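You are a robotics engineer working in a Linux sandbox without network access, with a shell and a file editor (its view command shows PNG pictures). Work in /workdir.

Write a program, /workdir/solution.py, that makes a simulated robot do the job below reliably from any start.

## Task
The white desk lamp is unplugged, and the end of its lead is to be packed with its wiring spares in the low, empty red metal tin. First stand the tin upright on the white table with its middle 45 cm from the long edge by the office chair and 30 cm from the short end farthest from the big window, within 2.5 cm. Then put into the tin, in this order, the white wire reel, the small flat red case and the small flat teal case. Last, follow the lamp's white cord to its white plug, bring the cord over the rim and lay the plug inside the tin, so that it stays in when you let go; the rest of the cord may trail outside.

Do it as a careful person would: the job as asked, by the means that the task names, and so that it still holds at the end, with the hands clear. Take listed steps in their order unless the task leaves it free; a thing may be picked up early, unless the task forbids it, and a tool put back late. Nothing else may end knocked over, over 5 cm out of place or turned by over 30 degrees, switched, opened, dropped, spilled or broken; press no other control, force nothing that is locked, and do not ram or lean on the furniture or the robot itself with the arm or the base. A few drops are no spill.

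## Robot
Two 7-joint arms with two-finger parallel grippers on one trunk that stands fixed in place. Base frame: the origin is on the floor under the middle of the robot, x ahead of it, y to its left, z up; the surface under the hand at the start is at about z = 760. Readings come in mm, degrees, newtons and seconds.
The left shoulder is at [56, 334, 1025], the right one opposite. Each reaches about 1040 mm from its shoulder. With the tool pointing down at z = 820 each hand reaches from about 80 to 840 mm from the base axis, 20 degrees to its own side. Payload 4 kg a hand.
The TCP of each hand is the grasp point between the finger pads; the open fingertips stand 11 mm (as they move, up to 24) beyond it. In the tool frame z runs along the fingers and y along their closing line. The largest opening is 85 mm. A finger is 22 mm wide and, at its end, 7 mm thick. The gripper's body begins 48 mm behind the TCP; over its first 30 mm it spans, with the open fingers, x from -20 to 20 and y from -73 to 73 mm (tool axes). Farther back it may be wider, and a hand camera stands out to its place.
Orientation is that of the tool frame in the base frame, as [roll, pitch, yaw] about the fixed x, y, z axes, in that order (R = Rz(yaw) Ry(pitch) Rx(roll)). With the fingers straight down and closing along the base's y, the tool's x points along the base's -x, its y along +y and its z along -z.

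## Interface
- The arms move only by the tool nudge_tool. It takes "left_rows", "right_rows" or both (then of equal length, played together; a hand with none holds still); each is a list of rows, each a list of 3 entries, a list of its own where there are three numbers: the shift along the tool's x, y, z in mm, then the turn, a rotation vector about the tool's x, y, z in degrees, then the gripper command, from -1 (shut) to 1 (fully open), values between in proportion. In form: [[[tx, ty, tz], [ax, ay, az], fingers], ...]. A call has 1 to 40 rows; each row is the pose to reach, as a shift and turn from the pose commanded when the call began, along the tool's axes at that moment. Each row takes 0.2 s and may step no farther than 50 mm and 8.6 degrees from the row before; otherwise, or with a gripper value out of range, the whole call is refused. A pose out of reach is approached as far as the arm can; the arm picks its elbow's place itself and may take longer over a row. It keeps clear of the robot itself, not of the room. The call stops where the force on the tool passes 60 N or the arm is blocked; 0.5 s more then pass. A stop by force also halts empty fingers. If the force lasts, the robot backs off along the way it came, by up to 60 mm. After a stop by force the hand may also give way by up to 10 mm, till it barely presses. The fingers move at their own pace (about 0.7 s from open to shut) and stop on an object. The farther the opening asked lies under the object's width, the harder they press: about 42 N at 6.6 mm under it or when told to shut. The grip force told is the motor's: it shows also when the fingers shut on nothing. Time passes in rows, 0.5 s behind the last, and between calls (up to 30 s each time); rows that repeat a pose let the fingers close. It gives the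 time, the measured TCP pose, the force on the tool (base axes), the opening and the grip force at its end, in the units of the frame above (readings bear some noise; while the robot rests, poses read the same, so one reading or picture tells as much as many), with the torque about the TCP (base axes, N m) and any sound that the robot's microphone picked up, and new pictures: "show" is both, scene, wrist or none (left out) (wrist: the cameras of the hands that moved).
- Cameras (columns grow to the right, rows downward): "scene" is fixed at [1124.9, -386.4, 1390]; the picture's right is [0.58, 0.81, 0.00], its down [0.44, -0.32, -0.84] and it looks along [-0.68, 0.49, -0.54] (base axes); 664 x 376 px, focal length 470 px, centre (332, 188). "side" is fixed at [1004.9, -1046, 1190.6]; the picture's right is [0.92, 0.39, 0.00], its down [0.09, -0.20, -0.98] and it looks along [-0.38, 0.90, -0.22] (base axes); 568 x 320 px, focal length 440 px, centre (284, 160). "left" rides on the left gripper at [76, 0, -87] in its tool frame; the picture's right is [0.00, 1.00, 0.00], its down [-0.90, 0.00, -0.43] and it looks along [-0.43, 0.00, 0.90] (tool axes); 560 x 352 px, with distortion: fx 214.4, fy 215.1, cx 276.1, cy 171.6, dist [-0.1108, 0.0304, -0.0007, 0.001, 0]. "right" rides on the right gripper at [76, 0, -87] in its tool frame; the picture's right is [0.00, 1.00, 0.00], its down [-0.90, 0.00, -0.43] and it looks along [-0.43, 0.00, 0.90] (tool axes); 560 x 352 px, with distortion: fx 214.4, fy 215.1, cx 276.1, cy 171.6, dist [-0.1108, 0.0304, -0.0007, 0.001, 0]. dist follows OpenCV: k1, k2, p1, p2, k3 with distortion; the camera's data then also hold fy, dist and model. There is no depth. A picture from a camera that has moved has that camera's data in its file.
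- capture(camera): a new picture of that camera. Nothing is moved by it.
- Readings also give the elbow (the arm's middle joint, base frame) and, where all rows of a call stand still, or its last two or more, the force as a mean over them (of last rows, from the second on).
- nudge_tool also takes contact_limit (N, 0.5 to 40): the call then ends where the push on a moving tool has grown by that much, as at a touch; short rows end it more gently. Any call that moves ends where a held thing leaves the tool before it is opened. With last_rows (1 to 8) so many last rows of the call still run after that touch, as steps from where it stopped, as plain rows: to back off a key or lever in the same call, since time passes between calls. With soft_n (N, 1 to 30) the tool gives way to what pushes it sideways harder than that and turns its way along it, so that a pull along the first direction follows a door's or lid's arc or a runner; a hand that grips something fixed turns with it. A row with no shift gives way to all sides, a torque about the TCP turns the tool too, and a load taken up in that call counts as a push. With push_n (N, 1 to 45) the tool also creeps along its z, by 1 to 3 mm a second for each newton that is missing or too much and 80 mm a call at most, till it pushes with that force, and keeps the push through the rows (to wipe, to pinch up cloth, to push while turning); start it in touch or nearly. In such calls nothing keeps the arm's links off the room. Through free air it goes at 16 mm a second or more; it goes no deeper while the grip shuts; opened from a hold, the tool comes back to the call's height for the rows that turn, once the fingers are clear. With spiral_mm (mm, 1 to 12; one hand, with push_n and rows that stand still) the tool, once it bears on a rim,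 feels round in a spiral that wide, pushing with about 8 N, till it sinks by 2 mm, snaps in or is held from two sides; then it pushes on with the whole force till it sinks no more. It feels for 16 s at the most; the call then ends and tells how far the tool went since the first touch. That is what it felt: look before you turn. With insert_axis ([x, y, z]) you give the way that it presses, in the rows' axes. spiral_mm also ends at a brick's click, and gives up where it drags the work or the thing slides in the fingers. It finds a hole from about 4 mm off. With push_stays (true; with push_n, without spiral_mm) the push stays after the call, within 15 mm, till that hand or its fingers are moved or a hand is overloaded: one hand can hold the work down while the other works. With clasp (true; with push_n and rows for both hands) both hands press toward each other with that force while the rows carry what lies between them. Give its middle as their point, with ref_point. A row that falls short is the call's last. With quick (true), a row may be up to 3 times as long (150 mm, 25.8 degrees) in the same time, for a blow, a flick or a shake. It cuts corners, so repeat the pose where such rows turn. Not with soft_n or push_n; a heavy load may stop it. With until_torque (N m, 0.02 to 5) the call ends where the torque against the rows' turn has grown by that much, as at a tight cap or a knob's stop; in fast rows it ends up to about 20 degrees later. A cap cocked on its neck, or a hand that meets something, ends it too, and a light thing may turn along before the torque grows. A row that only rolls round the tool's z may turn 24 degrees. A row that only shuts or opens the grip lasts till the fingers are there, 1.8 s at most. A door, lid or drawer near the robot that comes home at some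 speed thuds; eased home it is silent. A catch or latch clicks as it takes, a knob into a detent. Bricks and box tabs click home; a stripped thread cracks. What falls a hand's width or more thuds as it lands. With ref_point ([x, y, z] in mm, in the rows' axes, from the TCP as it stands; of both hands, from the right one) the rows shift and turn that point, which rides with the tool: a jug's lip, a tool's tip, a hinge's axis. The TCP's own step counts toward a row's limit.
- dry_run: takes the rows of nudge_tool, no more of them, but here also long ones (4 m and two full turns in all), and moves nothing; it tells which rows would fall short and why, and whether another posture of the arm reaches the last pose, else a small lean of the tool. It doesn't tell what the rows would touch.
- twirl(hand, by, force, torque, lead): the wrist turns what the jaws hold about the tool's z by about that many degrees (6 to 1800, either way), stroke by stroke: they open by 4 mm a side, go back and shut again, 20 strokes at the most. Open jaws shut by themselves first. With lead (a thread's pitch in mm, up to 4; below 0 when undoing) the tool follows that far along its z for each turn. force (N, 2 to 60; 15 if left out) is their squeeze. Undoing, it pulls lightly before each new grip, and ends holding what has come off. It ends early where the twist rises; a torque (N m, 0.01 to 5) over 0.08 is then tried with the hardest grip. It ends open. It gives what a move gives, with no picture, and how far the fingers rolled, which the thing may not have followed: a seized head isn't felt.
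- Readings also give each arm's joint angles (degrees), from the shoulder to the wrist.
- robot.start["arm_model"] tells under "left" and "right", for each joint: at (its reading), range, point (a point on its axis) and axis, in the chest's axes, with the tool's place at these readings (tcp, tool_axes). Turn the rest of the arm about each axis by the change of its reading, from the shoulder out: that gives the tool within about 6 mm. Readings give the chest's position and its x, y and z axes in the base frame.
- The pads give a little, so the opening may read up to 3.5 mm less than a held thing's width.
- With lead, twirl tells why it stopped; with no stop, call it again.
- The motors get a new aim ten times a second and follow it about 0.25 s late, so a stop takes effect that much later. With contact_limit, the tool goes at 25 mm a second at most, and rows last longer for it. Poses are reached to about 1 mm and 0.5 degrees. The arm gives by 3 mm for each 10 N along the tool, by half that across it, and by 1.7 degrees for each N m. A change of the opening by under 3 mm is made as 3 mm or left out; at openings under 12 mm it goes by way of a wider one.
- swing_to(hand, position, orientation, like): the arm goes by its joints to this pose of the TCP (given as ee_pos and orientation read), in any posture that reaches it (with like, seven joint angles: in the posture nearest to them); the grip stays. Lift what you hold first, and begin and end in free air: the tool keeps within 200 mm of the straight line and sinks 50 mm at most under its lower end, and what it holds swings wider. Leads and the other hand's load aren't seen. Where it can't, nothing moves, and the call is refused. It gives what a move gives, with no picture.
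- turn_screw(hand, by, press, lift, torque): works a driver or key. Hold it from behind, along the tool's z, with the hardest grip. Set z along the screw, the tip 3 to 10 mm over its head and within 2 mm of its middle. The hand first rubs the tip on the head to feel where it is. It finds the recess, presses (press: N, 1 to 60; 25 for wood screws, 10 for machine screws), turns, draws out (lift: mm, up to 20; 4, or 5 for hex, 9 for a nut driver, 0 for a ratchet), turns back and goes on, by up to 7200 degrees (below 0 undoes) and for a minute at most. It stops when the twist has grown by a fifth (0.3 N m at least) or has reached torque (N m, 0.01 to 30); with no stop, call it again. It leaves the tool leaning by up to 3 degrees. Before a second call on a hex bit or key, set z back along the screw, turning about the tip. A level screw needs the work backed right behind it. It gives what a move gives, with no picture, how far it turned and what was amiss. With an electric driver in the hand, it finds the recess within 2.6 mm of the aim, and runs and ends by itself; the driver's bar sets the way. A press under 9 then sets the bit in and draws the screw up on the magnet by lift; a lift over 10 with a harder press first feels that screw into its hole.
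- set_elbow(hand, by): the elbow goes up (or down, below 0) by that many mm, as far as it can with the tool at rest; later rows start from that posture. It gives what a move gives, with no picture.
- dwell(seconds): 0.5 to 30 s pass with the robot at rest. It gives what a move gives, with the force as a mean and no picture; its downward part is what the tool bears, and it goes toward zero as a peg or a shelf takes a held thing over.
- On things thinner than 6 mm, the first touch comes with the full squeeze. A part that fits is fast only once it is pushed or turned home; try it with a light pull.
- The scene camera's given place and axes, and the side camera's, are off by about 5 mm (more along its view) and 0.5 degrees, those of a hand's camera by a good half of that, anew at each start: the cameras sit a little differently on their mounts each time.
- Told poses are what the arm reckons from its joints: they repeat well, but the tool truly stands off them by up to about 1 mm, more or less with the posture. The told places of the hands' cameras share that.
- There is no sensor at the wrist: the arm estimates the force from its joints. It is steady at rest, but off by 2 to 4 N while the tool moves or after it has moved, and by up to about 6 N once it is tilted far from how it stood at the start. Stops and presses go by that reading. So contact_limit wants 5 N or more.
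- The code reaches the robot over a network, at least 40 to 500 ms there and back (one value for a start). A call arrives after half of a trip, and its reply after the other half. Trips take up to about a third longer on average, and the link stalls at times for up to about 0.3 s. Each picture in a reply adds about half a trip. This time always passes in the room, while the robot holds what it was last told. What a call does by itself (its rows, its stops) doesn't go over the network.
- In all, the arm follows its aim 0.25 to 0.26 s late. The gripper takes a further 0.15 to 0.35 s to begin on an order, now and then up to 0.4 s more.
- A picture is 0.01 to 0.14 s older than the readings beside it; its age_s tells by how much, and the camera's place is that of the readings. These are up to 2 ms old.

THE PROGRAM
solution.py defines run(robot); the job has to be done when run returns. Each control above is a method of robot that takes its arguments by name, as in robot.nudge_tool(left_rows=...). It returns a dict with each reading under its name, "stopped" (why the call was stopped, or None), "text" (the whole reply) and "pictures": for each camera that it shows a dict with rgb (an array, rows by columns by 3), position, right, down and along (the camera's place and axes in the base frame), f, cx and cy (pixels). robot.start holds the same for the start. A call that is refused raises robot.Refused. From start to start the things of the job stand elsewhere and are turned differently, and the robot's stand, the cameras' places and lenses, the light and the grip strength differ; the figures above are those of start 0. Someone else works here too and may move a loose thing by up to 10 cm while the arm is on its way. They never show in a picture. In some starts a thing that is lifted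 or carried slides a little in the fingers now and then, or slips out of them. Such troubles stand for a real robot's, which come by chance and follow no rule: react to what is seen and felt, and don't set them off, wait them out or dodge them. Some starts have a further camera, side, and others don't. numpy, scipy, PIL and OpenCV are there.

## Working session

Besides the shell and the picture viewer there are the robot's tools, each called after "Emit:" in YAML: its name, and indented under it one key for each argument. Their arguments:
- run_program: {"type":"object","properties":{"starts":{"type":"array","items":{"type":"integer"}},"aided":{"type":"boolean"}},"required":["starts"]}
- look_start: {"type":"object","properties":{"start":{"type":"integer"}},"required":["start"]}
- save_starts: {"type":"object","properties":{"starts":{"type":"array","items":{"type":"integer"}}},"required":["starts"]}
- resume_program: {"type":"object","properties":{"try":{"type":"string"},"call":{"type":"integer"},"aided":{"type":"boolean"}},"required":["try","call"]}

Start 0 reads:
time_s: 0.0
left_ee_pos: [395.7, 234.2, 1135.0]
left_orientation: [-180.0, 0.0, 180.0]
left_ft_force: [0.0, 0.0, 0.0]
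left_ft_torque: [0.0, 0.0, 0.0]
left_grip_width: 85.2
left_grasp_force: 0.1
left_joint angles: [-42.3, 30.2, -97.3, 83.7, 30.4, 99.1, 129.2]
left_elbow: [203.9, 477.8, 1391.0]
right_ee_pos: [440.0, -133.8, 1082.0]
right_orientation: [179.9, 0.0, 179.9]
right_ft_force: [0.0, 0.0, 0.0]
right_ft_torque: [0.0, 0.0, 0.0]
right_grip_width: 85.2
right_grasp_force: 0.2
right_joint angles: [2.2, 19.5, -35.9, 80.1, 11.2, 84.0, 142.2]
right_elbow: [197.0, -330.9, 1423.0]
chest position: [0.1, -0.1, 1024.9]
chest axes: [[1.0, 0.0, 0.0], [0.0, 1.0, 0.0], [0.0, 0.0, 1.0]]
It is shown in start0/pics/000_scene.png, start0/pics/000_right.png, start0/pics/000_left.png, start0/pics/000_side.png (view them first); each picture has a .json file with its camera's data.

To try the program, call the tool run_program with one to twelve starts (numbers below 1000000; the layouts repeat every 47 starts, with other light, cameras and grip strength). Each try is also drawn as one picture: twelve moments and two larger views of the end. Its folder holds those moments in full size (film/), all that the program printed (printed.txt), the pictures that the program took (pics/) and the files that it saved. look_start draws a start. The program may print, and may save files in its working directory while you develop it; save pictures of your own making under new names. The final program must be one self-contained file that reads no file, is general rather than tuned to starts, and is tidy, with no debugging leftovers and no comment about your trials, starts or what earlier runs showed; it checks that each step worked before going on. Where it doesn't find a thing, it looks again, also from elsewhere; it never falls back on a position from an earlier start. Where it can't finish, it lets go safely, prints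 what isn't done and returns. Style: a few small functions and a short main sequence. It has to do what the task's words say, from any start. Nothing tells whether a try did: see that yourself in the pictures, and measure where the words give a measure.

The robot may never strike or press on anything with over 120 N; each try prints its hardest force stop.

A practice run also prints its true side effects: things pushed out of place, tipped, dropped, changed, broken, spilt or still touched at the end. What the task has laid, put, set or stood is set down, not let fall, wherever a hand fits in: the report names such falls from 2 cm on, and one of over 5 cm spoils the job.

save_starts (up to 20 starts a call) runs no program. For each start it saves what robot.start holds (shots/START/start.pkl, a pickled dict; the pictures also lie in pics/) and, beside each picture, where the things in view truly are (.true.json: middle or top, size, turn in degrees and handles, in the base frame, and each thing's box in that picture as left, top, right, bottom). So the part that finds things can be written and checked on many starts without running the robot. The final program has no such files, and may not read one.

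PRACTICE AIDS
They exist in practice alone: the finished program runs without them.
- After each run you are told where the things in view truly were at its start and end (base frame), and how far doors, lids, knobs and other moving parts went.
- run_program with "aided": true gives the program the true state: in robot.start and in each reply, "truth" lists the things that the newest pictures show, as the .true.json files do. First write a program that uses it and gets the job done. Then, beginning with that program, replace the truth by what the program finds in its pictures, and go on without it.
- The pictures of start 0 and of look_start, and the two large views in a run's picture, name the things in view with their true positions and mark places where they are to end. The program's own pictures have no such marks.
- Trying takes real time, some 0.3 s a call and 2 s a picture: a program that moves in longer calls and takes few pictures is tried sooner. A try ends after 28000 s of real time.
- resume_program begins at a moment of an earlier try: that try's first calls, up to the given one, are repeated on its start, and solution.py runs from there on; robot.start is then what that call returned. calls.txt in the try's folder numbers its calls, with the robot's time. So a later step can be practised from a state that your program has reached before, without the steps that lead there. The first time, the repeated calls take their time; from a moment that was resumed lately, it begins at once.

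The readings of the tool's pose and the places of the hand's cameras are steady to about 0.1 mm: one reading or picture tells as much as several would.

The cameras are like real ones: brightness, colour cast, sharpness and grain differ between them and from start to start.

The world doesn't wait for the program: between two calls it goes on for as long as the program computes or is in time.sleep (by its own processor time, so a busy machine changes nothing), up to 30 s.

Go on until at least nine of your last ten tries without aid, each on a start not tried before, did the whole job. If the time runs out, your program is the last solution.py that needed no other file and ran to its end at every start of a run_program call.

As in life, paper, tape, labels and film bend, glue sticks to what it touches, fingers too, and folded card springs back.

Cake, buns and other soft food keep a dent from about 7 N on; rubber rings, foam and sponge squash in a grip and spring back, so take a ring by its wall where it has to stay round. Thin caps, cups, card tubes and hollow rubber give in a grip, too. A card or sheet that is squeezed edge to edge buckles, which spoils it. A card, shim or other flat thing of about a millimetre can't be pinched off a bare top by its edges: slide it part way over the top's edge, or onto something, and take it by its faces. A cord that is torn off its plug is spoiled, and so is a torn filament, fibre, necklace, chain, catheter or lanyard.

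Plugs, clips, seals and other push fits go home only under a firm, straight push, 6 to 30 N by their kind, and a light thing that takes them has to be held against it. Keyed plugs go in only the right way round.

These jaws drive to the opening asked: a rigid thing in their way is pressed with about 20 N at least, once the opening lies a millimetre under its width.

```bash
cd /workdir; ls -laR . | head -50; cat start0/pics/*.json | head -150; nproc; free -g; python3 -V; pip list 2>/dev/null
```

```text
.:
total 16
drwxr-xr-x  4 agent agent 4096 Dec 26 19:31 .
drwxr-xr-x 22 root  root  4096 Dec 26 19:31 ..
drwxr-xr-x  2 agent agent 4096 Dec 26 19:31 pics
drwxr-xr-x  3 agent agent 4096 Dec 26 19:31 start0

./pics:
total 8
drwxr-xr-x 2 agent agent 4096 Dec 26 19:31 .
drwxr-xr-x 4 agent agent 4096 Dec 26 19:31 ..

./start0:
total 12
drwxr-xr-x 3 agent agent 4096 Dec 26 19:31 .
drwxr-xr-x 4 agent agent 4096 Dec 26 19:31 ..
drwxr-xr-x 2 agent agent 4096 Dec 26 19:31 pics

./start0/pics:
total 1308
drwxr-xr-x 2 agent agent   4096 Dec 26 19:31 .
drwxr-xr-x 3 agent agent   4096 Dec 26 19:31 ..
-rw-r--r-- 1 agent agent    272 Jan  1  1970 000_left.json
-rw-r--r-- 1 agent agent 285068 Jan  1  1970 000_left.png
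-rw-r--r-- 1 agent agent    270 Jan  1  1970 000_right.json
-rw-r--r-- 1 agent agent 319366 Jan  1  1970 000_right.png
-rw-r--r-- 1 agent agent    196 Jan  1  1970 000_scene.json
-rw-r--r-- 1 agent agent 402655 Jan  1  1970 000_scene.png
-rw-r--r-- 1 agent agent    195 Jan  1  1970 000_side.json
-rw-r--r-- 1 agent agent 302910 Jan  1  1970 000_side.png
{"position": [319.7, 234.7, 1220.9], "right": [-0.0003, 1.0, -0.0014], "down": [0.902, 0.0008, 0.4318], "along": [0.4318, -0.0012, -0.9019], "f": 214.4, "cx": 276.1, "cy": 171.6, "fy": 215.1, "dist": [-0.1108, 0.0304, -0.0007, 0.001, 0], "model": "radial", "age_s": 0.039}{"position": [363.3, -133.7, 1169.1], "right": [0.0017, 1.0, 0.001], "down": [0.9022, -0.002, 0.4313], "along": [0.4313, 0.0002, -0.9022], "f": 214.4, "cx": 276.1, "cy": 171.6, "fy": 215.1, "dist": [-0.1108, 0.0304, -0.0007, 0.001, 0], "model": "radial", "age_s": 0.032}{"position": [1124.9, -386.4, 1390.0], "right": [0.5847, 0.8113, 0.0], "down": [0.4393, -0.3166, -0.8407], "along": [-0.682, 0.4915, -0.5415], "f": 469.5, "cx": 332.0, "cy": 188.0, "age_s": 0.071}{"position": [1004.9, -1046.0, 1190.6], "right": [0.919, 0.3943, 0.0], "down": [0.087, -0.2028, -0.9754], "along": [-0.3846, 0.8963, -0.2207], "f": 439.6, "cx": 284.0, "cy": 160.0, "age_s": 0.12}2
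               total        used        free      shared  buff/cache   available
Mem:               3           0           3           0           0           3
Swap:              0           0           0
Python 3.13.15
```

View /workdir/start0/pics/000_scene.png

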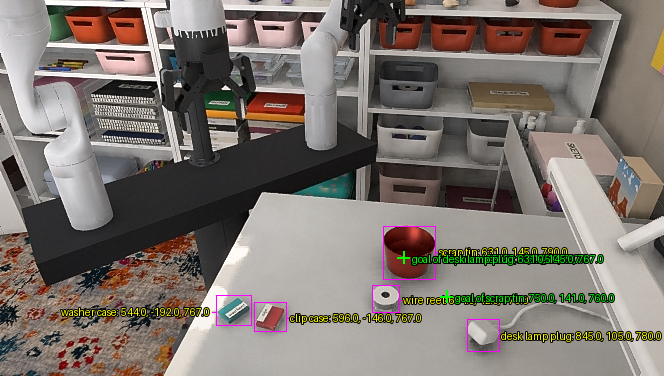

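View /workdir/start0/pics/000_right.png

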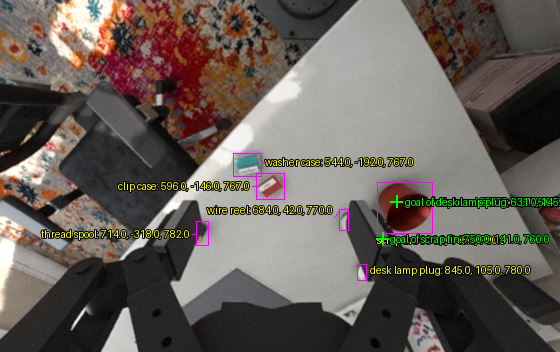

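View /workdir/start0/pics/000_left.png

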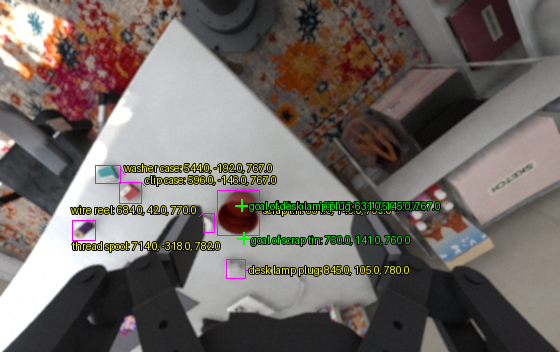

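View /workdir/start0/pics/000_side.png

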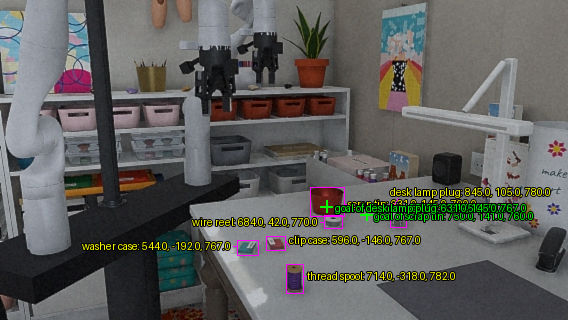

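Emit:
save_starts:
  starts: [0,1,2,3,4,5,6,7,8,9,10,11,12,13,14,15,16,17,18,19]

```text
shots/0: start.pkl, pics/000_scene.true.json, pics/000_right.true.json, pics/000_left.true.json, pics/000_side.true.json
shots/1: start.pkl, pics/000_scene.true.json, pics/000_right.true.json, pics/000_left.true.json, pics/000_side.true.json
shots/2: start.pkl, pics/000_scene.true.json, pics/000_right.true.json, pics/000_left.true.json, pics/000_side.true.json
shots/3: start.pkl, pics/000_scene.true.json, pics/000_right.true.json, pics/000_left.true.json, pics/000_side.true.json
shots/4: start.pkl, pics/000_scene.true.json, pics/000_right.true.json, pics/000_left.true.json, pics/000_side.true.json
shots/5: start.pkl, pics/000_scene.true.json, pics/000_right.true.json, pics/000_left.true.json, pics/000_side.true.json
shots/6: start.pkl, pics/000_scene.true.json, pics/000_right.true.json, pics/000_left.true.json, pics/000_side.true.json
shots/7: start.pkl, pics/000_scene.true.json, pics/000_right.true.json, pics/000_left.true.json, pics/000_side.true.json
shots/8: start.pkl, pics/000_scene.true.json, pics/000_right.true.json, pics/000_left.true.json, pics/000_side.true.json
shots/9: start.pkl, pics/000_scene.true.json, pics/000_right.true.json, pics/000_left.true.json, pics/000_side.true.json
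shots/10: start.pkl, pics/000_scene.true.json, pics/000_right.true.json, pics/000_left.true.json, pics/000_side.true.json
shots/11: start.pkl, pics/000_scene.true.json, pics/000_right.true.json, pics/000_left.true.json, pics/000_side.true.json
shots/12: start.pkl, pics/000_scene.true.json, pics/000_right.true.json, pics/000_left.true.json, pics/000_side.true.json
shots/13: start.pkl, pics/000_scene.true.json, pics/000_right.true.json, pics/000_left.true.json, pics/000_side.true.json
shots/14: start.pkl, pics/000_scene.true.json, pics/000_right.true.json, pics/000_left.true.json, pics/000_side.true.json
shots/15: start.pkl, pics/000_scene.true.json, pics/000_right.true.json, pics/000_left.true.json, pics/000_side.true.json
shots/16: start.pkl, pics/000_scene.true.json, pics/000_right.true.json, pics/000_left.true.json, pics/000_side.true.json
shots/17: start.pkl, pics/000_scene.true.json, pics/000_right.true.json, pics/000_left.true.json, pics/000_side.true.json
shots/18: start.pkl, pics/000_scene.true.json, pics/000_right.true.json, pics/000_left.true.json, pics/000_side.true.json
shots/19: start.pkl, pics/000_scene.true.json, pics/000_right.true.json, pics/000_left.true.json, pics/000_side.true.json
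```

```bash
cd /workdir; ls; ls shots/0 shots/0/*; cat shots/0/pics/*scene.true.json; python3 -c "
import numpy, scipy, cv2, PIL; print(numpy.__version__, scipy.__version__, cv2.__version__, PIL.__version__)
import pickle
d=pickle.load(open('shots/0/start.pkl','rb'))
for k,v in d.items():
    if k!='pictures': print(k, v)
for k,v in d['pictures'].items(): print(k, {a:(b if a!='rgb' else b.shape) for a,b in v.items()})
"; python3 -c "import matplotlib"; python3 -c "import sklearn"; python3 -c "import torch"; which gcc
```

```text
pics
shots
start0
shots/0/start.pkl

shots/0:
pics
start.pkl

shots/0/pics:
000_left.json
000_left.png
000_left.true.json
000_right.json
000_right.png
000_right.true.json
000_scene.json
000_scene.png
000_scene.true.json
000_side.json
000_side.png
000_side.true.json
{"time_s": 0.0, "things": [{"name": "scrap tin", "centre": [631.0, 145.0, 790.0], "size": [100.0, 98.0, 60.0], "yaw": 52.0, "tilt": 0, "foot_top_z": [760.0, 820.0], "box": [383, 226, 435, 279]}, {"name": "art table top", "top": [1082.0, -403.0, 760.0], "size": [1760.0, 540.0], "yaw": -45.0}, {"name": "wire reel", "centre": [684.0, 42.0, 770.0], "size": [48.0, 48.0, 20.0], "yaw": -140.0, "tilt": 0, "foot_top_z": [760.0, 780.0], "box": [372, 285, 399, 312]}, {"name": "clip case", "centre": [596.0, -146.0, 767.0], "size": [50.0, 38.0, 14.0], "yaw": -53.0, "tilt": 0, "foot_top_z": [760.0, 774.0], "box": [254, 302, 286, 331]}, {"name": "washer case", "centre": [544.0, -192.0, 767.0], "size": [50.0, 38.0, 14.0], "yaw": 102.0, "tilt": 0, "foot_top_z": [760.0, 774.0], "box": [216, 295, 251, 325]}, {"name": "desk lamp plug", "centre": [845.0, 105.0, 780.0], "size": [36.0, 40.0, 43.0], "yaw": 176.0, "tilt": 21, "foot_top_z": [753.0, 807.0], "box": [467, 319, 499, 351]}, {"name": "thread spool",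 "centre": [714.0, -318.0, 782.0], "size": [32.0, 30.0, 45.0], "yaw": -45.0, "tilt": 0, "foot_top_z": [760.0, 805.0]}]}2.3.5 1.16.1 4.12.0 12.3.0
stopped None
text time_s: 0.0
left_ee_pos: [395.7, 234.2, 1135.0]
left_orientation: [-180.0, 0.0, 180.0]
left_ft_force: [0.0, 0.0, 0.0]
left_ft_torque: [0.0, 0.0, 0.0]
left_grip_width: 85.2
left_grasp_force: 0.1
left_joint angles: [-42.3, 30.2, -97.3, 83.7, 30.4, 99.1, 129.2]
left_elbow: [203.9, 477.8, 1391.0]
right_ee_pos: [440.0, -133.8, 1082.0]
right_orientation: [179.9, 0.0, 179.9]
right_ft_force: [0.0, 0.0, 0.0]
right_ft_torque: [0.0, 0.0, 0.0]
right_grip_width: 85.2
right_grasp_force: 0.2
right_joint angles: [2.2, 19.5, -35.9, 80.1, 11.2, 84.0, 142.2]
right_elbow: [197.0, -330.9, 1423.0]
chest position: [0.1, -0.1, 1024.9]
chest axes: [[1.0, 0.0, 0.0], [0.0, 1.0, 0.0], [0.0, 0.0, 1.0]]
time_s 0.0
left_ee_pos [395.7, 234.2, 1135.0]
left_orientation [-180.0, 0.0, 180.0]
left_ft_force [0.0, 0.0, 0.0]
left_ft_torque [0.0, 0.0, 0.0]
left_grip_width 85.2
left_grasp_force 0.1
left_joint angles [-42.3, 30.2, -97.3, 83.7, 30.4, 99.1, 129.2]
left_elbow [203.9, 477.8, 1391.0]
right_ee_pos [440.0, -133.8, 1082.0]
right_orientation [179.9, 0.0, 179.9]
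right_ft_force [0.0, 0.0, 0.0]
right_ft_torque [0.0, 0.0, 0.0]
right_grip_width 85.2
right_grasp_force 0.2
right_joint angles [2.2, 19.5, -35.9, 80.1, 11.2, 84.0, 142.2]
right_elbow [197.0, -330.9, 1423.0]
chest position [0.1, -0.1, 1024.9]
chest axes [[1.0, 0.0, 0.0], [0.0, 1.0, 0.0], [0.0, 0.0, 1.0]]
arm_model {'left': {'at': [-42.31, 30.25, -97.27, 83.7, 30.38, 99.07, 129.19], 'range': [[-175.0, 175.0], [-126.0, 126.0], [-175.0, 175.0], [2.0, 145.0], [-175.0, 175.0], [-117.0, 117.0], [-175.0, 175.0]], 'point': [[60.0, 330.0, -128.4], [56.4, 334.0, 0.0], [130.5, 410.0, 181.7], [204.3, 478.3, 366.7], [329.8, 315.8, 402.8], [395.8, 234.6, 419.6], [395.7, 234.4, 252.1]], 'axis': [[0.0, 0.0, -1.0], [-0.6732, 0.7395, 0.0], [0.3725, 0.3391, 0.8638], [0.7189, 0.4833, -0.4997], [0.6242, -0.7651, 0.1581], [0.7748, 0.6322, -0.0003], [0.0001, -0.0006, -1.0]], 'slides': [False, False, False, False, False, False, False], 'tcp': [395.7, 234.3, 110.1], 'tool_axes': [[-1.0, -0.0003, -0.0001], [-0.0003, 1.0, -0.0006], [0.0001, -0.0006, -1.0]]}, 'right': {'at': [2.24, 19.47, -35.91, 80.06, 11.23, 84.03, 142.17], 'range': [[-175.0, 175.0], [-126.0, 126.0], [-175.0, 175.0], [2.0, 145.0], [-175.0, 175.0], [-117.0, 117.0], [-175.0, 175.0]], 'point': [[60.0, -330.0, -128.4], [60.2, -335.4, 0.0], [130.5, -339.0, 198.3], [196.9, -331.2, 397.9], [357.1, -199.3, 377.7], [440.3, -134.7, 366.7], [440.1, -134.2, 199.3]], 'axis': [[0.0, 0.0, 1.0], [-0.0391, 0.9992, 0.0], [-0.3331, -0.013, -0.9428], [-0.5842, 0.7877, 0.1955], [-0.7865, -0.6089, 0.1032], [-0.612, 0.7908, 0.0019], [0.0005, -0.002, 1.0]], 'slides': [False, False, False, False, False, False, False], 'tcp': [440.0, -133.9, 57.2], 'tool_axes': [[-1.0, 0.0015, 0.0005], [0.0015, 1.0, 0.002], [-0.0005, 0.002, -1.0]]}}
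scene {'position': array([1124.9, -386.4, 1390. ]), 'right': array([0.5847, 0.8113, 0.    ]), 'down': array([ 0.4393, -0.3166, -0.8407]), 'along': array([-0.682 ,  0.4915, -0.5415]), 'f': 469.5, 'cx': 332.0, 'cy': 188.0, 'age_s': 0.071, 'rgb': (376, 664, 3)}
right {'position': array([ 363.3, -133.7, 1169.1]), 'right': array([0.0017, 1.    , 0.001 ]), 'down': array([ 0.9022, -0.002 ,  0.4313]), 'along': array([ 4.313e-01,  2.000e-04, -9.022e-01]), 'f': 214.4, 'cx': 276.1, 'cy': 171.6, 'fy': 215.1, 'dist': array([-0.1108,  0.0304, -0.0007,  0.001 ,  0.    ]), 'model': 'radial', 'age_s': 0.032, 'rgb': (352, 560, 3)}
left {'position': array([ 319.7,  234.7, 1220.9]), 'right': array([-3.0e-04,  1.0e+00, -1.4e-03]), 'down': array([9.020e-01, 8.000e-04, 4.318e-01]), 'along': array([ 0.4318, -0.0012, -0.9019]), 'f': 214.4, 'cx': 276.1, 'cy': 171.6, 'fy': 215.1, 'dist': array([-0.1108,  0.0304, -0.0007,  0.001 ,  0.    ]), 'model': 'radial', 'age_s': 0.039, 'rgb': (352, 560, 3)}
side {'position': array([ 1004.9, -1046. ,  1190.6]), 'right': array([0.919 , 0.3943, 0.    ]), 'down': array([ 0.087 , -0.2028, -0.9754]), 'along': array([-0.3846,  0.8963, -0.2207]), 'f': 439.6, 'cx': 284.0, 'cy': 160.0, 'age_s': 0.12, 'rgb': (320, 568, 3)}Traceback (most recent call last):
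  File "<string>", line 1, in <module>
    import matplotlib
ModuleNotFoundError: No module named 'matplotlib'
Traceback (most recent call last):
  File "<string>", line 1, in <module>
    import sklearn
ModuleNotFoundError: No module named 'sklearn'
Traceback (most recent call last):
  File "<string>", line 1, in <module>
    import torch
ModuleNotFoundError: No module named 'torch'
which: no gcc in (/usr/local/sbin:/usr/local/bin:/usr/sbin:/usr/bin:/sbin:/bin)
```

```bash
cd /workdir; mkdir -p dev tmp; cat > dev/common.py <<'E'
import numpy as np, cv2, json, pickle, glob, os
def load(s): return pickle.load(open(f'/workdir/shots/{s}/start.pkl','rb'))
def truth(s):
    T={}
    for f in sorted(glob.glob(f'/workdir/shots/{s}/pics/*.true.json')):
        for t in json.load(open(f))['things']: T.setdefault(t['name'],t)
    return T
def sheet(ims,cols,path):
    h=max(i.shape[0] for i in ims); w=max(i.shape[1] for i in ims)
    rows=(len(ims)+cols-1)//cols
    S=np.zeros((rows*h,cols*w,3),np.uint8)
    for k,i in enumerate(ims):
        if i.ndim==2: i=np.dstack([i]*3)
        S[k//cols*h:k//cols*h+i.shape[0],k%cols*w:k%cols*w+i.shape[1]]=i
    cv2.imwrite(path,S[:,:,::-1])
def lab(im,t):
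    im=np.ascontiguousarray(im).copy(); cv2.putText(im,str(t),(4,18),0,0.6,(0,255,0),2); return im
E
cd dev; python3 -c "
from common import *
for s in range(20):
    T=truth(s); d=load(s)
    print(s, list(d['pictures']), d['left_ee_pos'], d['right_ee_pos'], d['left_orientation'], d['pictures']['scene']['position'],d['chest position'])
    for n,t in T.items(): print('   ',n,t.get('centre',t.get('top')),t['size'],t['yaw'],t.get('tilt'))
for c in ['scene','left','right']:
    sheet([lab(load(s)['pictures'][c]['rgb'],s) for s in range(12)],3,f'../tmp/{c}_a.png')
    sheet([lab(load(s)['pictures'][c]['rgb'],s) for s in range(12,20)],3,f'../tmp/{c}_b.png')
"
```

```text
0 ['scene', 'right', 'left', 'side'] [395.7, 234.2, 1135.0] [440.0, -133.8, 1082.0] [-180.0, 0.0, 180.0] [1124.9 -386.4 1390. ] [0.1, -0.1, 1024.9]
    scrap tin [631.0, 145.0, 790.0] [100.0, 98.0, 60.0] 52.0 0
    art table top [1082.0, -403.0, 760.0] [1760.0, 540.0] -45.0 None
    wire reel [684.0, 42.0, 770.0] [48.0, 48.0, 20.0] -140.0 0
    clip case [596.0, -146.0, 767.0] [50.0, 38.0, 14.0] -53.0 0
    washer case [544.0, -192.0, 767.0] [50.0, 38.0, 14.0] 102.0 0
    desk lamp plug [845.0, 105.0, 780.0] [36.0, 40.0, 43.0] 176.0 21
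    thread spool [714.0, -318.0, 782.0] [32.0, 30.0, 45.0] -45.0 0
1 ['scene', 'right', 'left', 'side'] [453.5, 299.0, 1044.9] [442.2, -125.9, 1045.4] [-180.0, 0.0, -180.0] [1302.3 -154.9 1626.9] [-0.0, -0.0, 1024.7]
    scrap tin [674.0, 117.0, 790.0] [100.0, 98.0, 60.0] 96.0 0
    art table top [1082.0, -473.0, 760.0] [1760.0, 540.0] -45.0 None
    wire reel [626.0, -43.0, 770.0] [48.0, 48.0, 20.0] -97.0 0
    clip case [480.0, 108.0, 767.0] [50.0, 38.0, 14.0] 62.0 0
    washer case [624.0, -283.0, 767.0] [50.0, 38.0, 14.0] -58.0 0
    desk lamp plug [1027.0, 381.0, 780.0] [36.0, 40.0, 43.0] -155.0 44
2 ['scene', 'right', 'left', 'side'] [440.9, 318.4, 1139.8] [449.7, -95.4, 1085.3] [180.0, 0.1, -179.9] [1197.9  -27.1 1701.9] [-0.1, -0.0, 1024.8]
    scrap tin [583.0, 146.0, 790.0] [100.0, 98.0, 60.0] 31.0 0
    art table top [1082.0, -474.0, 760.0] [1760.0, 540.0] -45.0 None
    wire reel [469.0, 66.0, 770.0] [48.0, 48.0, 20.0] -166.0 0
    clip case [375.0, -50.0, 767.0] [50.0, 38.0, 14.0] -121.0 0
    washer case [674.0, -226.0, 767.0] [50.0, 38.0, 14.0] -140.0 0
    desk lamp plug [970.0, 456.0, 781.0] [36.0, 40.0, 43.0] 50.0 2
3 ['scene', 'right', 'left', 'side'] [465.2, 280.9, 1038.2] [441.3, -129.6, 1047.5] [180.0, 0.0, 180.0] [ 266.7 -498.1 1417.5] [-0.1, -0.0, 1024.8]
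    scrap tin [440.0, 113.0, 790.0] [100.0, 98.0, 60.0] -40.0 0
    art table top [1117.0, -438.0, 760.0] [1760.0, 540.0] -45.0 None
    wire reel [443.0, -111.0, 770.0] [48.0, 48.0, 20.0] -12.0 0
    clip case [375.0, -18.0, 767.0] [50.0, 38.0, 14.0] 165.0 0
    washer case [580.0, -28.0, 767.0] [50.0, 38.0, 14.0] 122.0 0
    desk lamp plug [1018.0, 499.0, 778.0] [36.0, 40.0, 43.0] -80.0 43
4 ['scene', 'right', 'left', 'side'] [450.2, 304.3, 1108.3] [445.8, -111.6, 1045.7] [180.0, 0.0, 180.0] [1129.4 -333.5 1723.2] [-0.0, -0.0, 1024.9]
    scrap tin [494.0, 43.0, 790.0] [100.0, 98.0, 60.0] 76.0 0
    art table top [1082.0, -403.0, 760.0] [1760.0, 540.0] -45.0 None
    wire reel [330.0, -22.0, 770.0] [48.0, 48.0, 20.0] 67.0 0
    clip case [395.0, 121.0, 767.0] [50.0, 38.0, 14.0] 49.0 0
    washer case [612.0, -306.0, 767.0] [50.0, 38.0, 14.0] 23.0 0
    desk lamp plug [970.0, 527.0, 781.0] [36.0, 40.0, 43.0] 53.0 2
    thread spool [714.0, -318.0, 782.0] [32.0, 30.0, 45.0] -45.0 0
5 ['scene', 'right', 'left', 'side'] [402.6, 220.4, 1123.7] [441.9, -126.9, 1084.4] [-179.9, 0.1, 179.9] [1125.6 -144.2 1591.1] [-0.1, 0.2, 1024.8]
    scrap tin [685.0, 129.0, 790.0] [100.0, 98.0, 60.0] -138.0 0
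    wire reel [585.0, -216.0, 770.0] [48.0, 48.0, 20.0] 135.0 0
    clip case [704.0, -100.0, 767.0] [50.0, 38.0, 14.0] -28.0 0
    washer case [835.0, -172.0, 767.0] [50.0, 38.0, 14.0] 95.0 0
    desk lamp plug [752.0, 320.0, 781.0] [36.0, 40.0, 43.0] 106.0 7
6 ['scene', 'right', 'left', 'side'] [432.7, 157.0, 1084.9] [466.1, -279.2, 1045.4] [180.0, 0.0, -179.8] [1332.6 -567.4 1821.3] [0.1, -0.1, 1024.9]
    scrap tin [477.0, 62.0, 790.0] [100.0, 98.0, 60.0] -155.0 0
    wire reel [709.0, -344.0, 770.0] [48.0, 48.0, 20.0] 141.0 0
    clip case [614.0, -120.0, 767.0] [50.0, 38.0, 14.0] -62.0 0
    washer case [832.0, -302.0, 767.0] [50.0, 38.0, 14.0] -39.0 0
    desk lamp plug [868.0, 121.0, 781.0] [36.0, 40.0, 43.0] 124.0 1
    thread spool [750.0, -424.0, 782.0] [32.0, 30.0, 45.0] -45.0 0
7 ['scene', 'right', 'left', 'side'] [436.9, 142.0, 1047.9] [426.4, -171.5, 1063.9] [180.0, 0.0, -179.9] [1341.7 -376.5 1972.8] [0.0, 0.1, 1024.9]
    scrap tin [350.0, -46.0, 790.0] [100.0, 98.0, 60.0] 5.0 0
    wire reel [721.0, -114.0, 770.0] [48.0, 48.0, 20.0] 37.0 0
    clip case [612.0, -141.0, 767.0] [50.0, 38.0, 14.0] -63.0 0
    washer case [600.0, -33.0, 767.0] [50.0, 38.0, 14.0] 80.0 0
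    desk lamp plug [925.0, 390.0, 781.0] [36.0, 40.0, 43.0] -135.0 10
8 ['scene', 'right', 'left', 'side'] [431.4, 159.7, 1135.5] [425.2, -175.6, 1134.2] [-180.0, 0.0, -179.9] [1117.7 -337.1 1724.3] [-0.1, 0.1, 1024.5]
    scrap tin [682.0, -24.0, 790.0] [100.0, 98.0, 60.0] 41.0 0
    art table top [1153.0, -473.0, 760.0] [1760.0, 540.0] -45.0 None
    wire reel [813.0, -155.0, 770.0] [48.0, 48.0, 20.0] 161.0 0
    clip case [499.0, -45.0, 767.0] [50.0, 38.0, 14.0] -122.0 0
    washer case [815.0, -261.0, 767.0] [50.0, 38.0, 14.0] -21.0 0
    desk lamp plug [1040.0, 458.0, 781.0] [36.0, 40.0, 43.0] 22.0 7
9 ['scene', 'right', 'left', 'side'] [433.0, 154.4, 1059.9] [441.5, -129.3, 1123.6] [-180.0, 0.0, 180.0] [1378.9 -170.2 1632.8] [0.1, -0.1, 1025.1]
    scrap tin [535.0, -18.0, 790.0] [100.0, 98.0, 60.0] 33.0 0
    wire reel [608.0, -302.0, 770.0] [48.0, 48.0, 20.0] -90.0 0
    clip case [673.0, 30.0, 767.0] [50.0, 38.0, 14.0] -86.0 0
    washer case [709.0, -153.0, 767.0] [50.0, 38.0, 14.0] 84.0 0
    desk lamp plug [1009.0, 492.0, 781.0] [36.0, 40.0, 43.0] 102.0 8
10 ['scene', 'right', 'left', 'side'] [436.1, 144.5, 1121.8] [398.7, -229.4, 1110.4] [-180.0, 0.1, 180.0] [1045.1  423.3 1568.4] [-0.0, -0.1, 1024.7]
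    scrap tin [721.0, -74.0, 790.0] [100.0, 98.0, 60.0] -10.0 0
    art table top [1117.0, -438.0, 760.0] [1760.0, 540.0] -45.0 None
    wire reel [586.0, -276.0, 770.0] [48.0, 48.0, 20.0] -26.0 0
    clip case [495.0, 197.0, 767.0] [50.0, 38.0, 14.0] 62.0 0
    washer case [598.0, -152.0, 767.0] [50.0, 38.0, 14.0] -25.0 0
    desk lamp plug [932.0, 107.0, 779.0] [36.0, 40.0, 43.0] 32.0 30
11 ['scene', 'right', 'left', 'side'] [502.4, 207.5, 1042.8] [418.6, -190.1, 1077.0] [-180.0, 0.0, -179.9] [1228.5 -419.2 1379.5] [0.1, 0.1, 1024.8]
    scrap tin [520.0, 31.0, 790.0] [100.0, 98.0, 60.0] 158.0 0
    art table top [1082.0, -403.0, 760.0] [1760.0, 540.0] -45.0 None
    wire reel [328.0, -3.0, 770.0] [48.0, 48.0, 20.0] 134.0 0
    clip case [492.0, -164.0, 767.0] [50.0, 38.0, 14.0] -59.0 0
    washer case [777.0, -194.0, 767.0] [50.0, 38.0, 14.0] 50.0 0
    desk lamp plug [773.0, 272.0, 781.0] [36.0, 40.0, 43.0] 72.0 17
    thread spool [714.0, -318.0, 782.0] [32.0, 30.0, 45.0] -45.0 0
12 ['scene', 'right', 'left', 'side'] [443.0, 123.1, 1127.0] [427.6, -169.6, 1070.8] [180.0, 0.0, -180.0] [ 719.3 -466.4 1678.1] [0.3, -0.0, 1024.9]
    scrap tin [721.0, -78.0, 790.0] [100.0, 98.0, 60.0] -24.0 0
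    wire reel [529.0, -188.0, 770.0] [48.0, 48.0, 20.0] -110.0 0
    clip case [508.0, -48.0, 767.0] [50.0, 38.0, 14.0] -7.0 0
    washer case [828.0, -231.0, 767.0] [50.0, 38.0, 14.0] -126.0 0
    desk lamp plug [1004.0, 420.0, 781.0] [36.0, 40.0, 43.0] -98.0 1
13 ['scene', 'right', 'left', 'side'] [506.7, 194.9, 1042.3] [416.5, -194.1, 1114.4] [180.0, -0.1, 180.0] [1425.8 -280.5 1559.8] [-0.1, -0.1, 1024.9]
    scrap tin [755.0, 47.0, 790.0] [100.0, 98.0, 60.0] -89.0 0
    art table top [1117.0, -438.0, 760.0] [1760.0, 540.0] -45.0 None
    wire reel [534.0, -231.0, 770.0] [48.0, 48.0, 20.0] -60.0 0
    clip case [530.0, -2.0, 767.0] [50.0, 38.0, 14.0] 169.0 0
    washer case [805.0, -213.0, 767.0] [50.0, 38.0, 14.0] 57.0 0
    desk lamp plug [1004.0, 492.0, 781.0] [36.0, 40.0, 43.0] -111.0 1
14 ['scene', 'right', 'left', 'side'] [408.0, 212.3, 1097.0] [429.7, -164.0, 1092.4] [-180.0, 0.1, -179.9] [1045.3 -661.9 1947.5] [-0.1, -0.1, 1024.7]
    scrap tin [767.0, -34.0, 790.0] [100.0, 98.0, 60.0] -53.0 0
    art table top [1082.0, -473.0, 760.0] [1760.0, 540.0] -45.0 None
    wire reel [560.0, 31.0, 770.0] [48.0, 48.0, 20.0] -105.0 0
    clip case [619.0, -85.0, 767.0] [50.0, 38.0, 14.0] 85.0 0
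    washer case [680.0, -285.0, 767.0] [50.0, 38.0, 14.0] 31.0 0
    desk lamp plug [982.0, 460.0, 776.0] [36.0, 40.0, 43.0] -67.0 44
15 ['scene', 'right', 'left', 'side'] [431.2, 157.6, 1119.1] [460.1, -289.9, 1092.4] [179.9, -0.1, 179.9] [ 962.4 -546.9 1634.8] [0.1, -0.0, 1024.9]
    scrap tin [654.0, -32.0, 790.0] [100.0, 98.0, 60.0] -155.0 0
    art table top [1117.0, -509.0, 760.0] [1760.0, 540.0] -45.0 None
    wire reel [417.0, -124.0, 770.0] [48.0, 48.0, 20.0] -131.0 0
    clip case [462.0, -54.0, 767.0] [50.0, 38.0, 14.0] -80.0 0
    washer case [845.0, -402.0, 767.0] [50.0, 38.0, 14.0] 93.0 0
    desk lamp plug [815.0, 159.0, 780.0] [36.0, 40.0, 43.0] -37.0 22
    thread spool [750.0, -424.0, 782.0] [32.0, 30.0, 45.0] -45.0 0
16 ['scene', 'right', 'left', 'side'] [487.7, 378.0, 1064.0] [451.9, -84.6, 1049.0] [-180.0, 0.1, -179.9] [1038.9 -163.1 1522.9] [-0.1, -0.0, 1025.0]
    scrap tin [645.0, 204.0, 790.0] [100.0, 98.0, 60.0] 176.0 0
    art table top [1082.0, -403.0, 760.0] [1760.0, 540.0] -45.0 None
    wire reel [663.0, 43.0, 770.0] [48.0, 48.0, 20.0] 176.0 0
    clip case [482.0, 134.0, 767.0] [50.0, 38.0, 14.0] 97.0 0
    washer case [419.0, -117.0, 767.0] [50.0, 38.0, 14.0] -62.0 0
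    desk lamp plug [694.0, 316.0, 781.0] [36.0, 40.0, 43.0] 52.0 8
    thread spool [714.0, -318.0, 782.0] [32.0, 30.0, 45.0] -45.0 0
17 ['scene', 'right', 'left', 'side'] [393.3, 237.6, 1119.4] [441.0, -128.8, 1125.7] [-180.0, -0.1, -179.8] [1050.2  448.6 1554.4] [-0.0, -0.2, 1024.9]
    scrap tin [862.0, 196.0, 790.0] [100.0, 98.0, 60.0] -60.0 0
    art table top [1153.0, -403.0, 760.0] [1760.0, 540.0] -45.0 None
    wire reel [470.0, -80.0, 770.0] [48.0, 48.0, 20.0] -121.0 0
    clip case [578.0, -194.0, 767.0] [50.0, 38.0, 14.0] -145.0 0
    washer case [798.0, -188.0, 767.0] [50.0, 38.0, 14.0] -7.0 0
    desk lamp plug [748.0, 302.0, 780.0] [36.0, 40.0, 43.0] 153.0 26
18 ['scene', 'right', 'left', 'side'] [424.8, 175.4, 1076.4] [430.6, -161.1, 1124.3] [-180.0, 0.0, -179.9] [1201.1 -490.4 1484.3] [-0.0, 0.1, 1024.8]
    scrap tin [725.0, 11.0, 790.0] [100.0, 98.0, 60.0] 130.0 0
    art table top [1117.0, -438.0, 760.0] [1760.0, 540.0] -45.0 None
    wire reel [610.0, -259.0, 770.0] [48.0, 48.0, 20.0] 3.0 0
    clip case [513.0, -80.0, 767.0] [50.0, 38.0, 14.0] 56.0 0
    washer case [701.0, -225.0, 767.0] [50.0, 38.0, 14.0] 94.0 0
    desk lamp plug [1006.0, 491.0, 781.0] [36.0, 40.0, 43.0] 65.0 3
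19 ['scene', 'right', 'left', 'side'] [380.8, 257.1, 1135.9] [446.6, -107.2, 1032.3] [-180.0, 0.0, 180.0] [1131.3  -78.6 1653.8] [0.2, 0.1, 1024.8]
    scrap tin [543.0, 238.0, 790.0] [100.0, 98.0, 60.0] -49.0 0
    wire reel [496.0, -66.0, 770.0] [48.0, 48.0, 20.0] 28.0 0
    clip case [726.0, -4.0, 767.0] [50.0, 38.0, 14.0] -5.0 0
    washer case [874.0, -212.0, 767.0] [50.0, 38.0, 14.0] -5.0 0
    desk lamp plug [737.0, 81.0, 781.0] [36.0, 40.0, 43.0] 123.0 4
```

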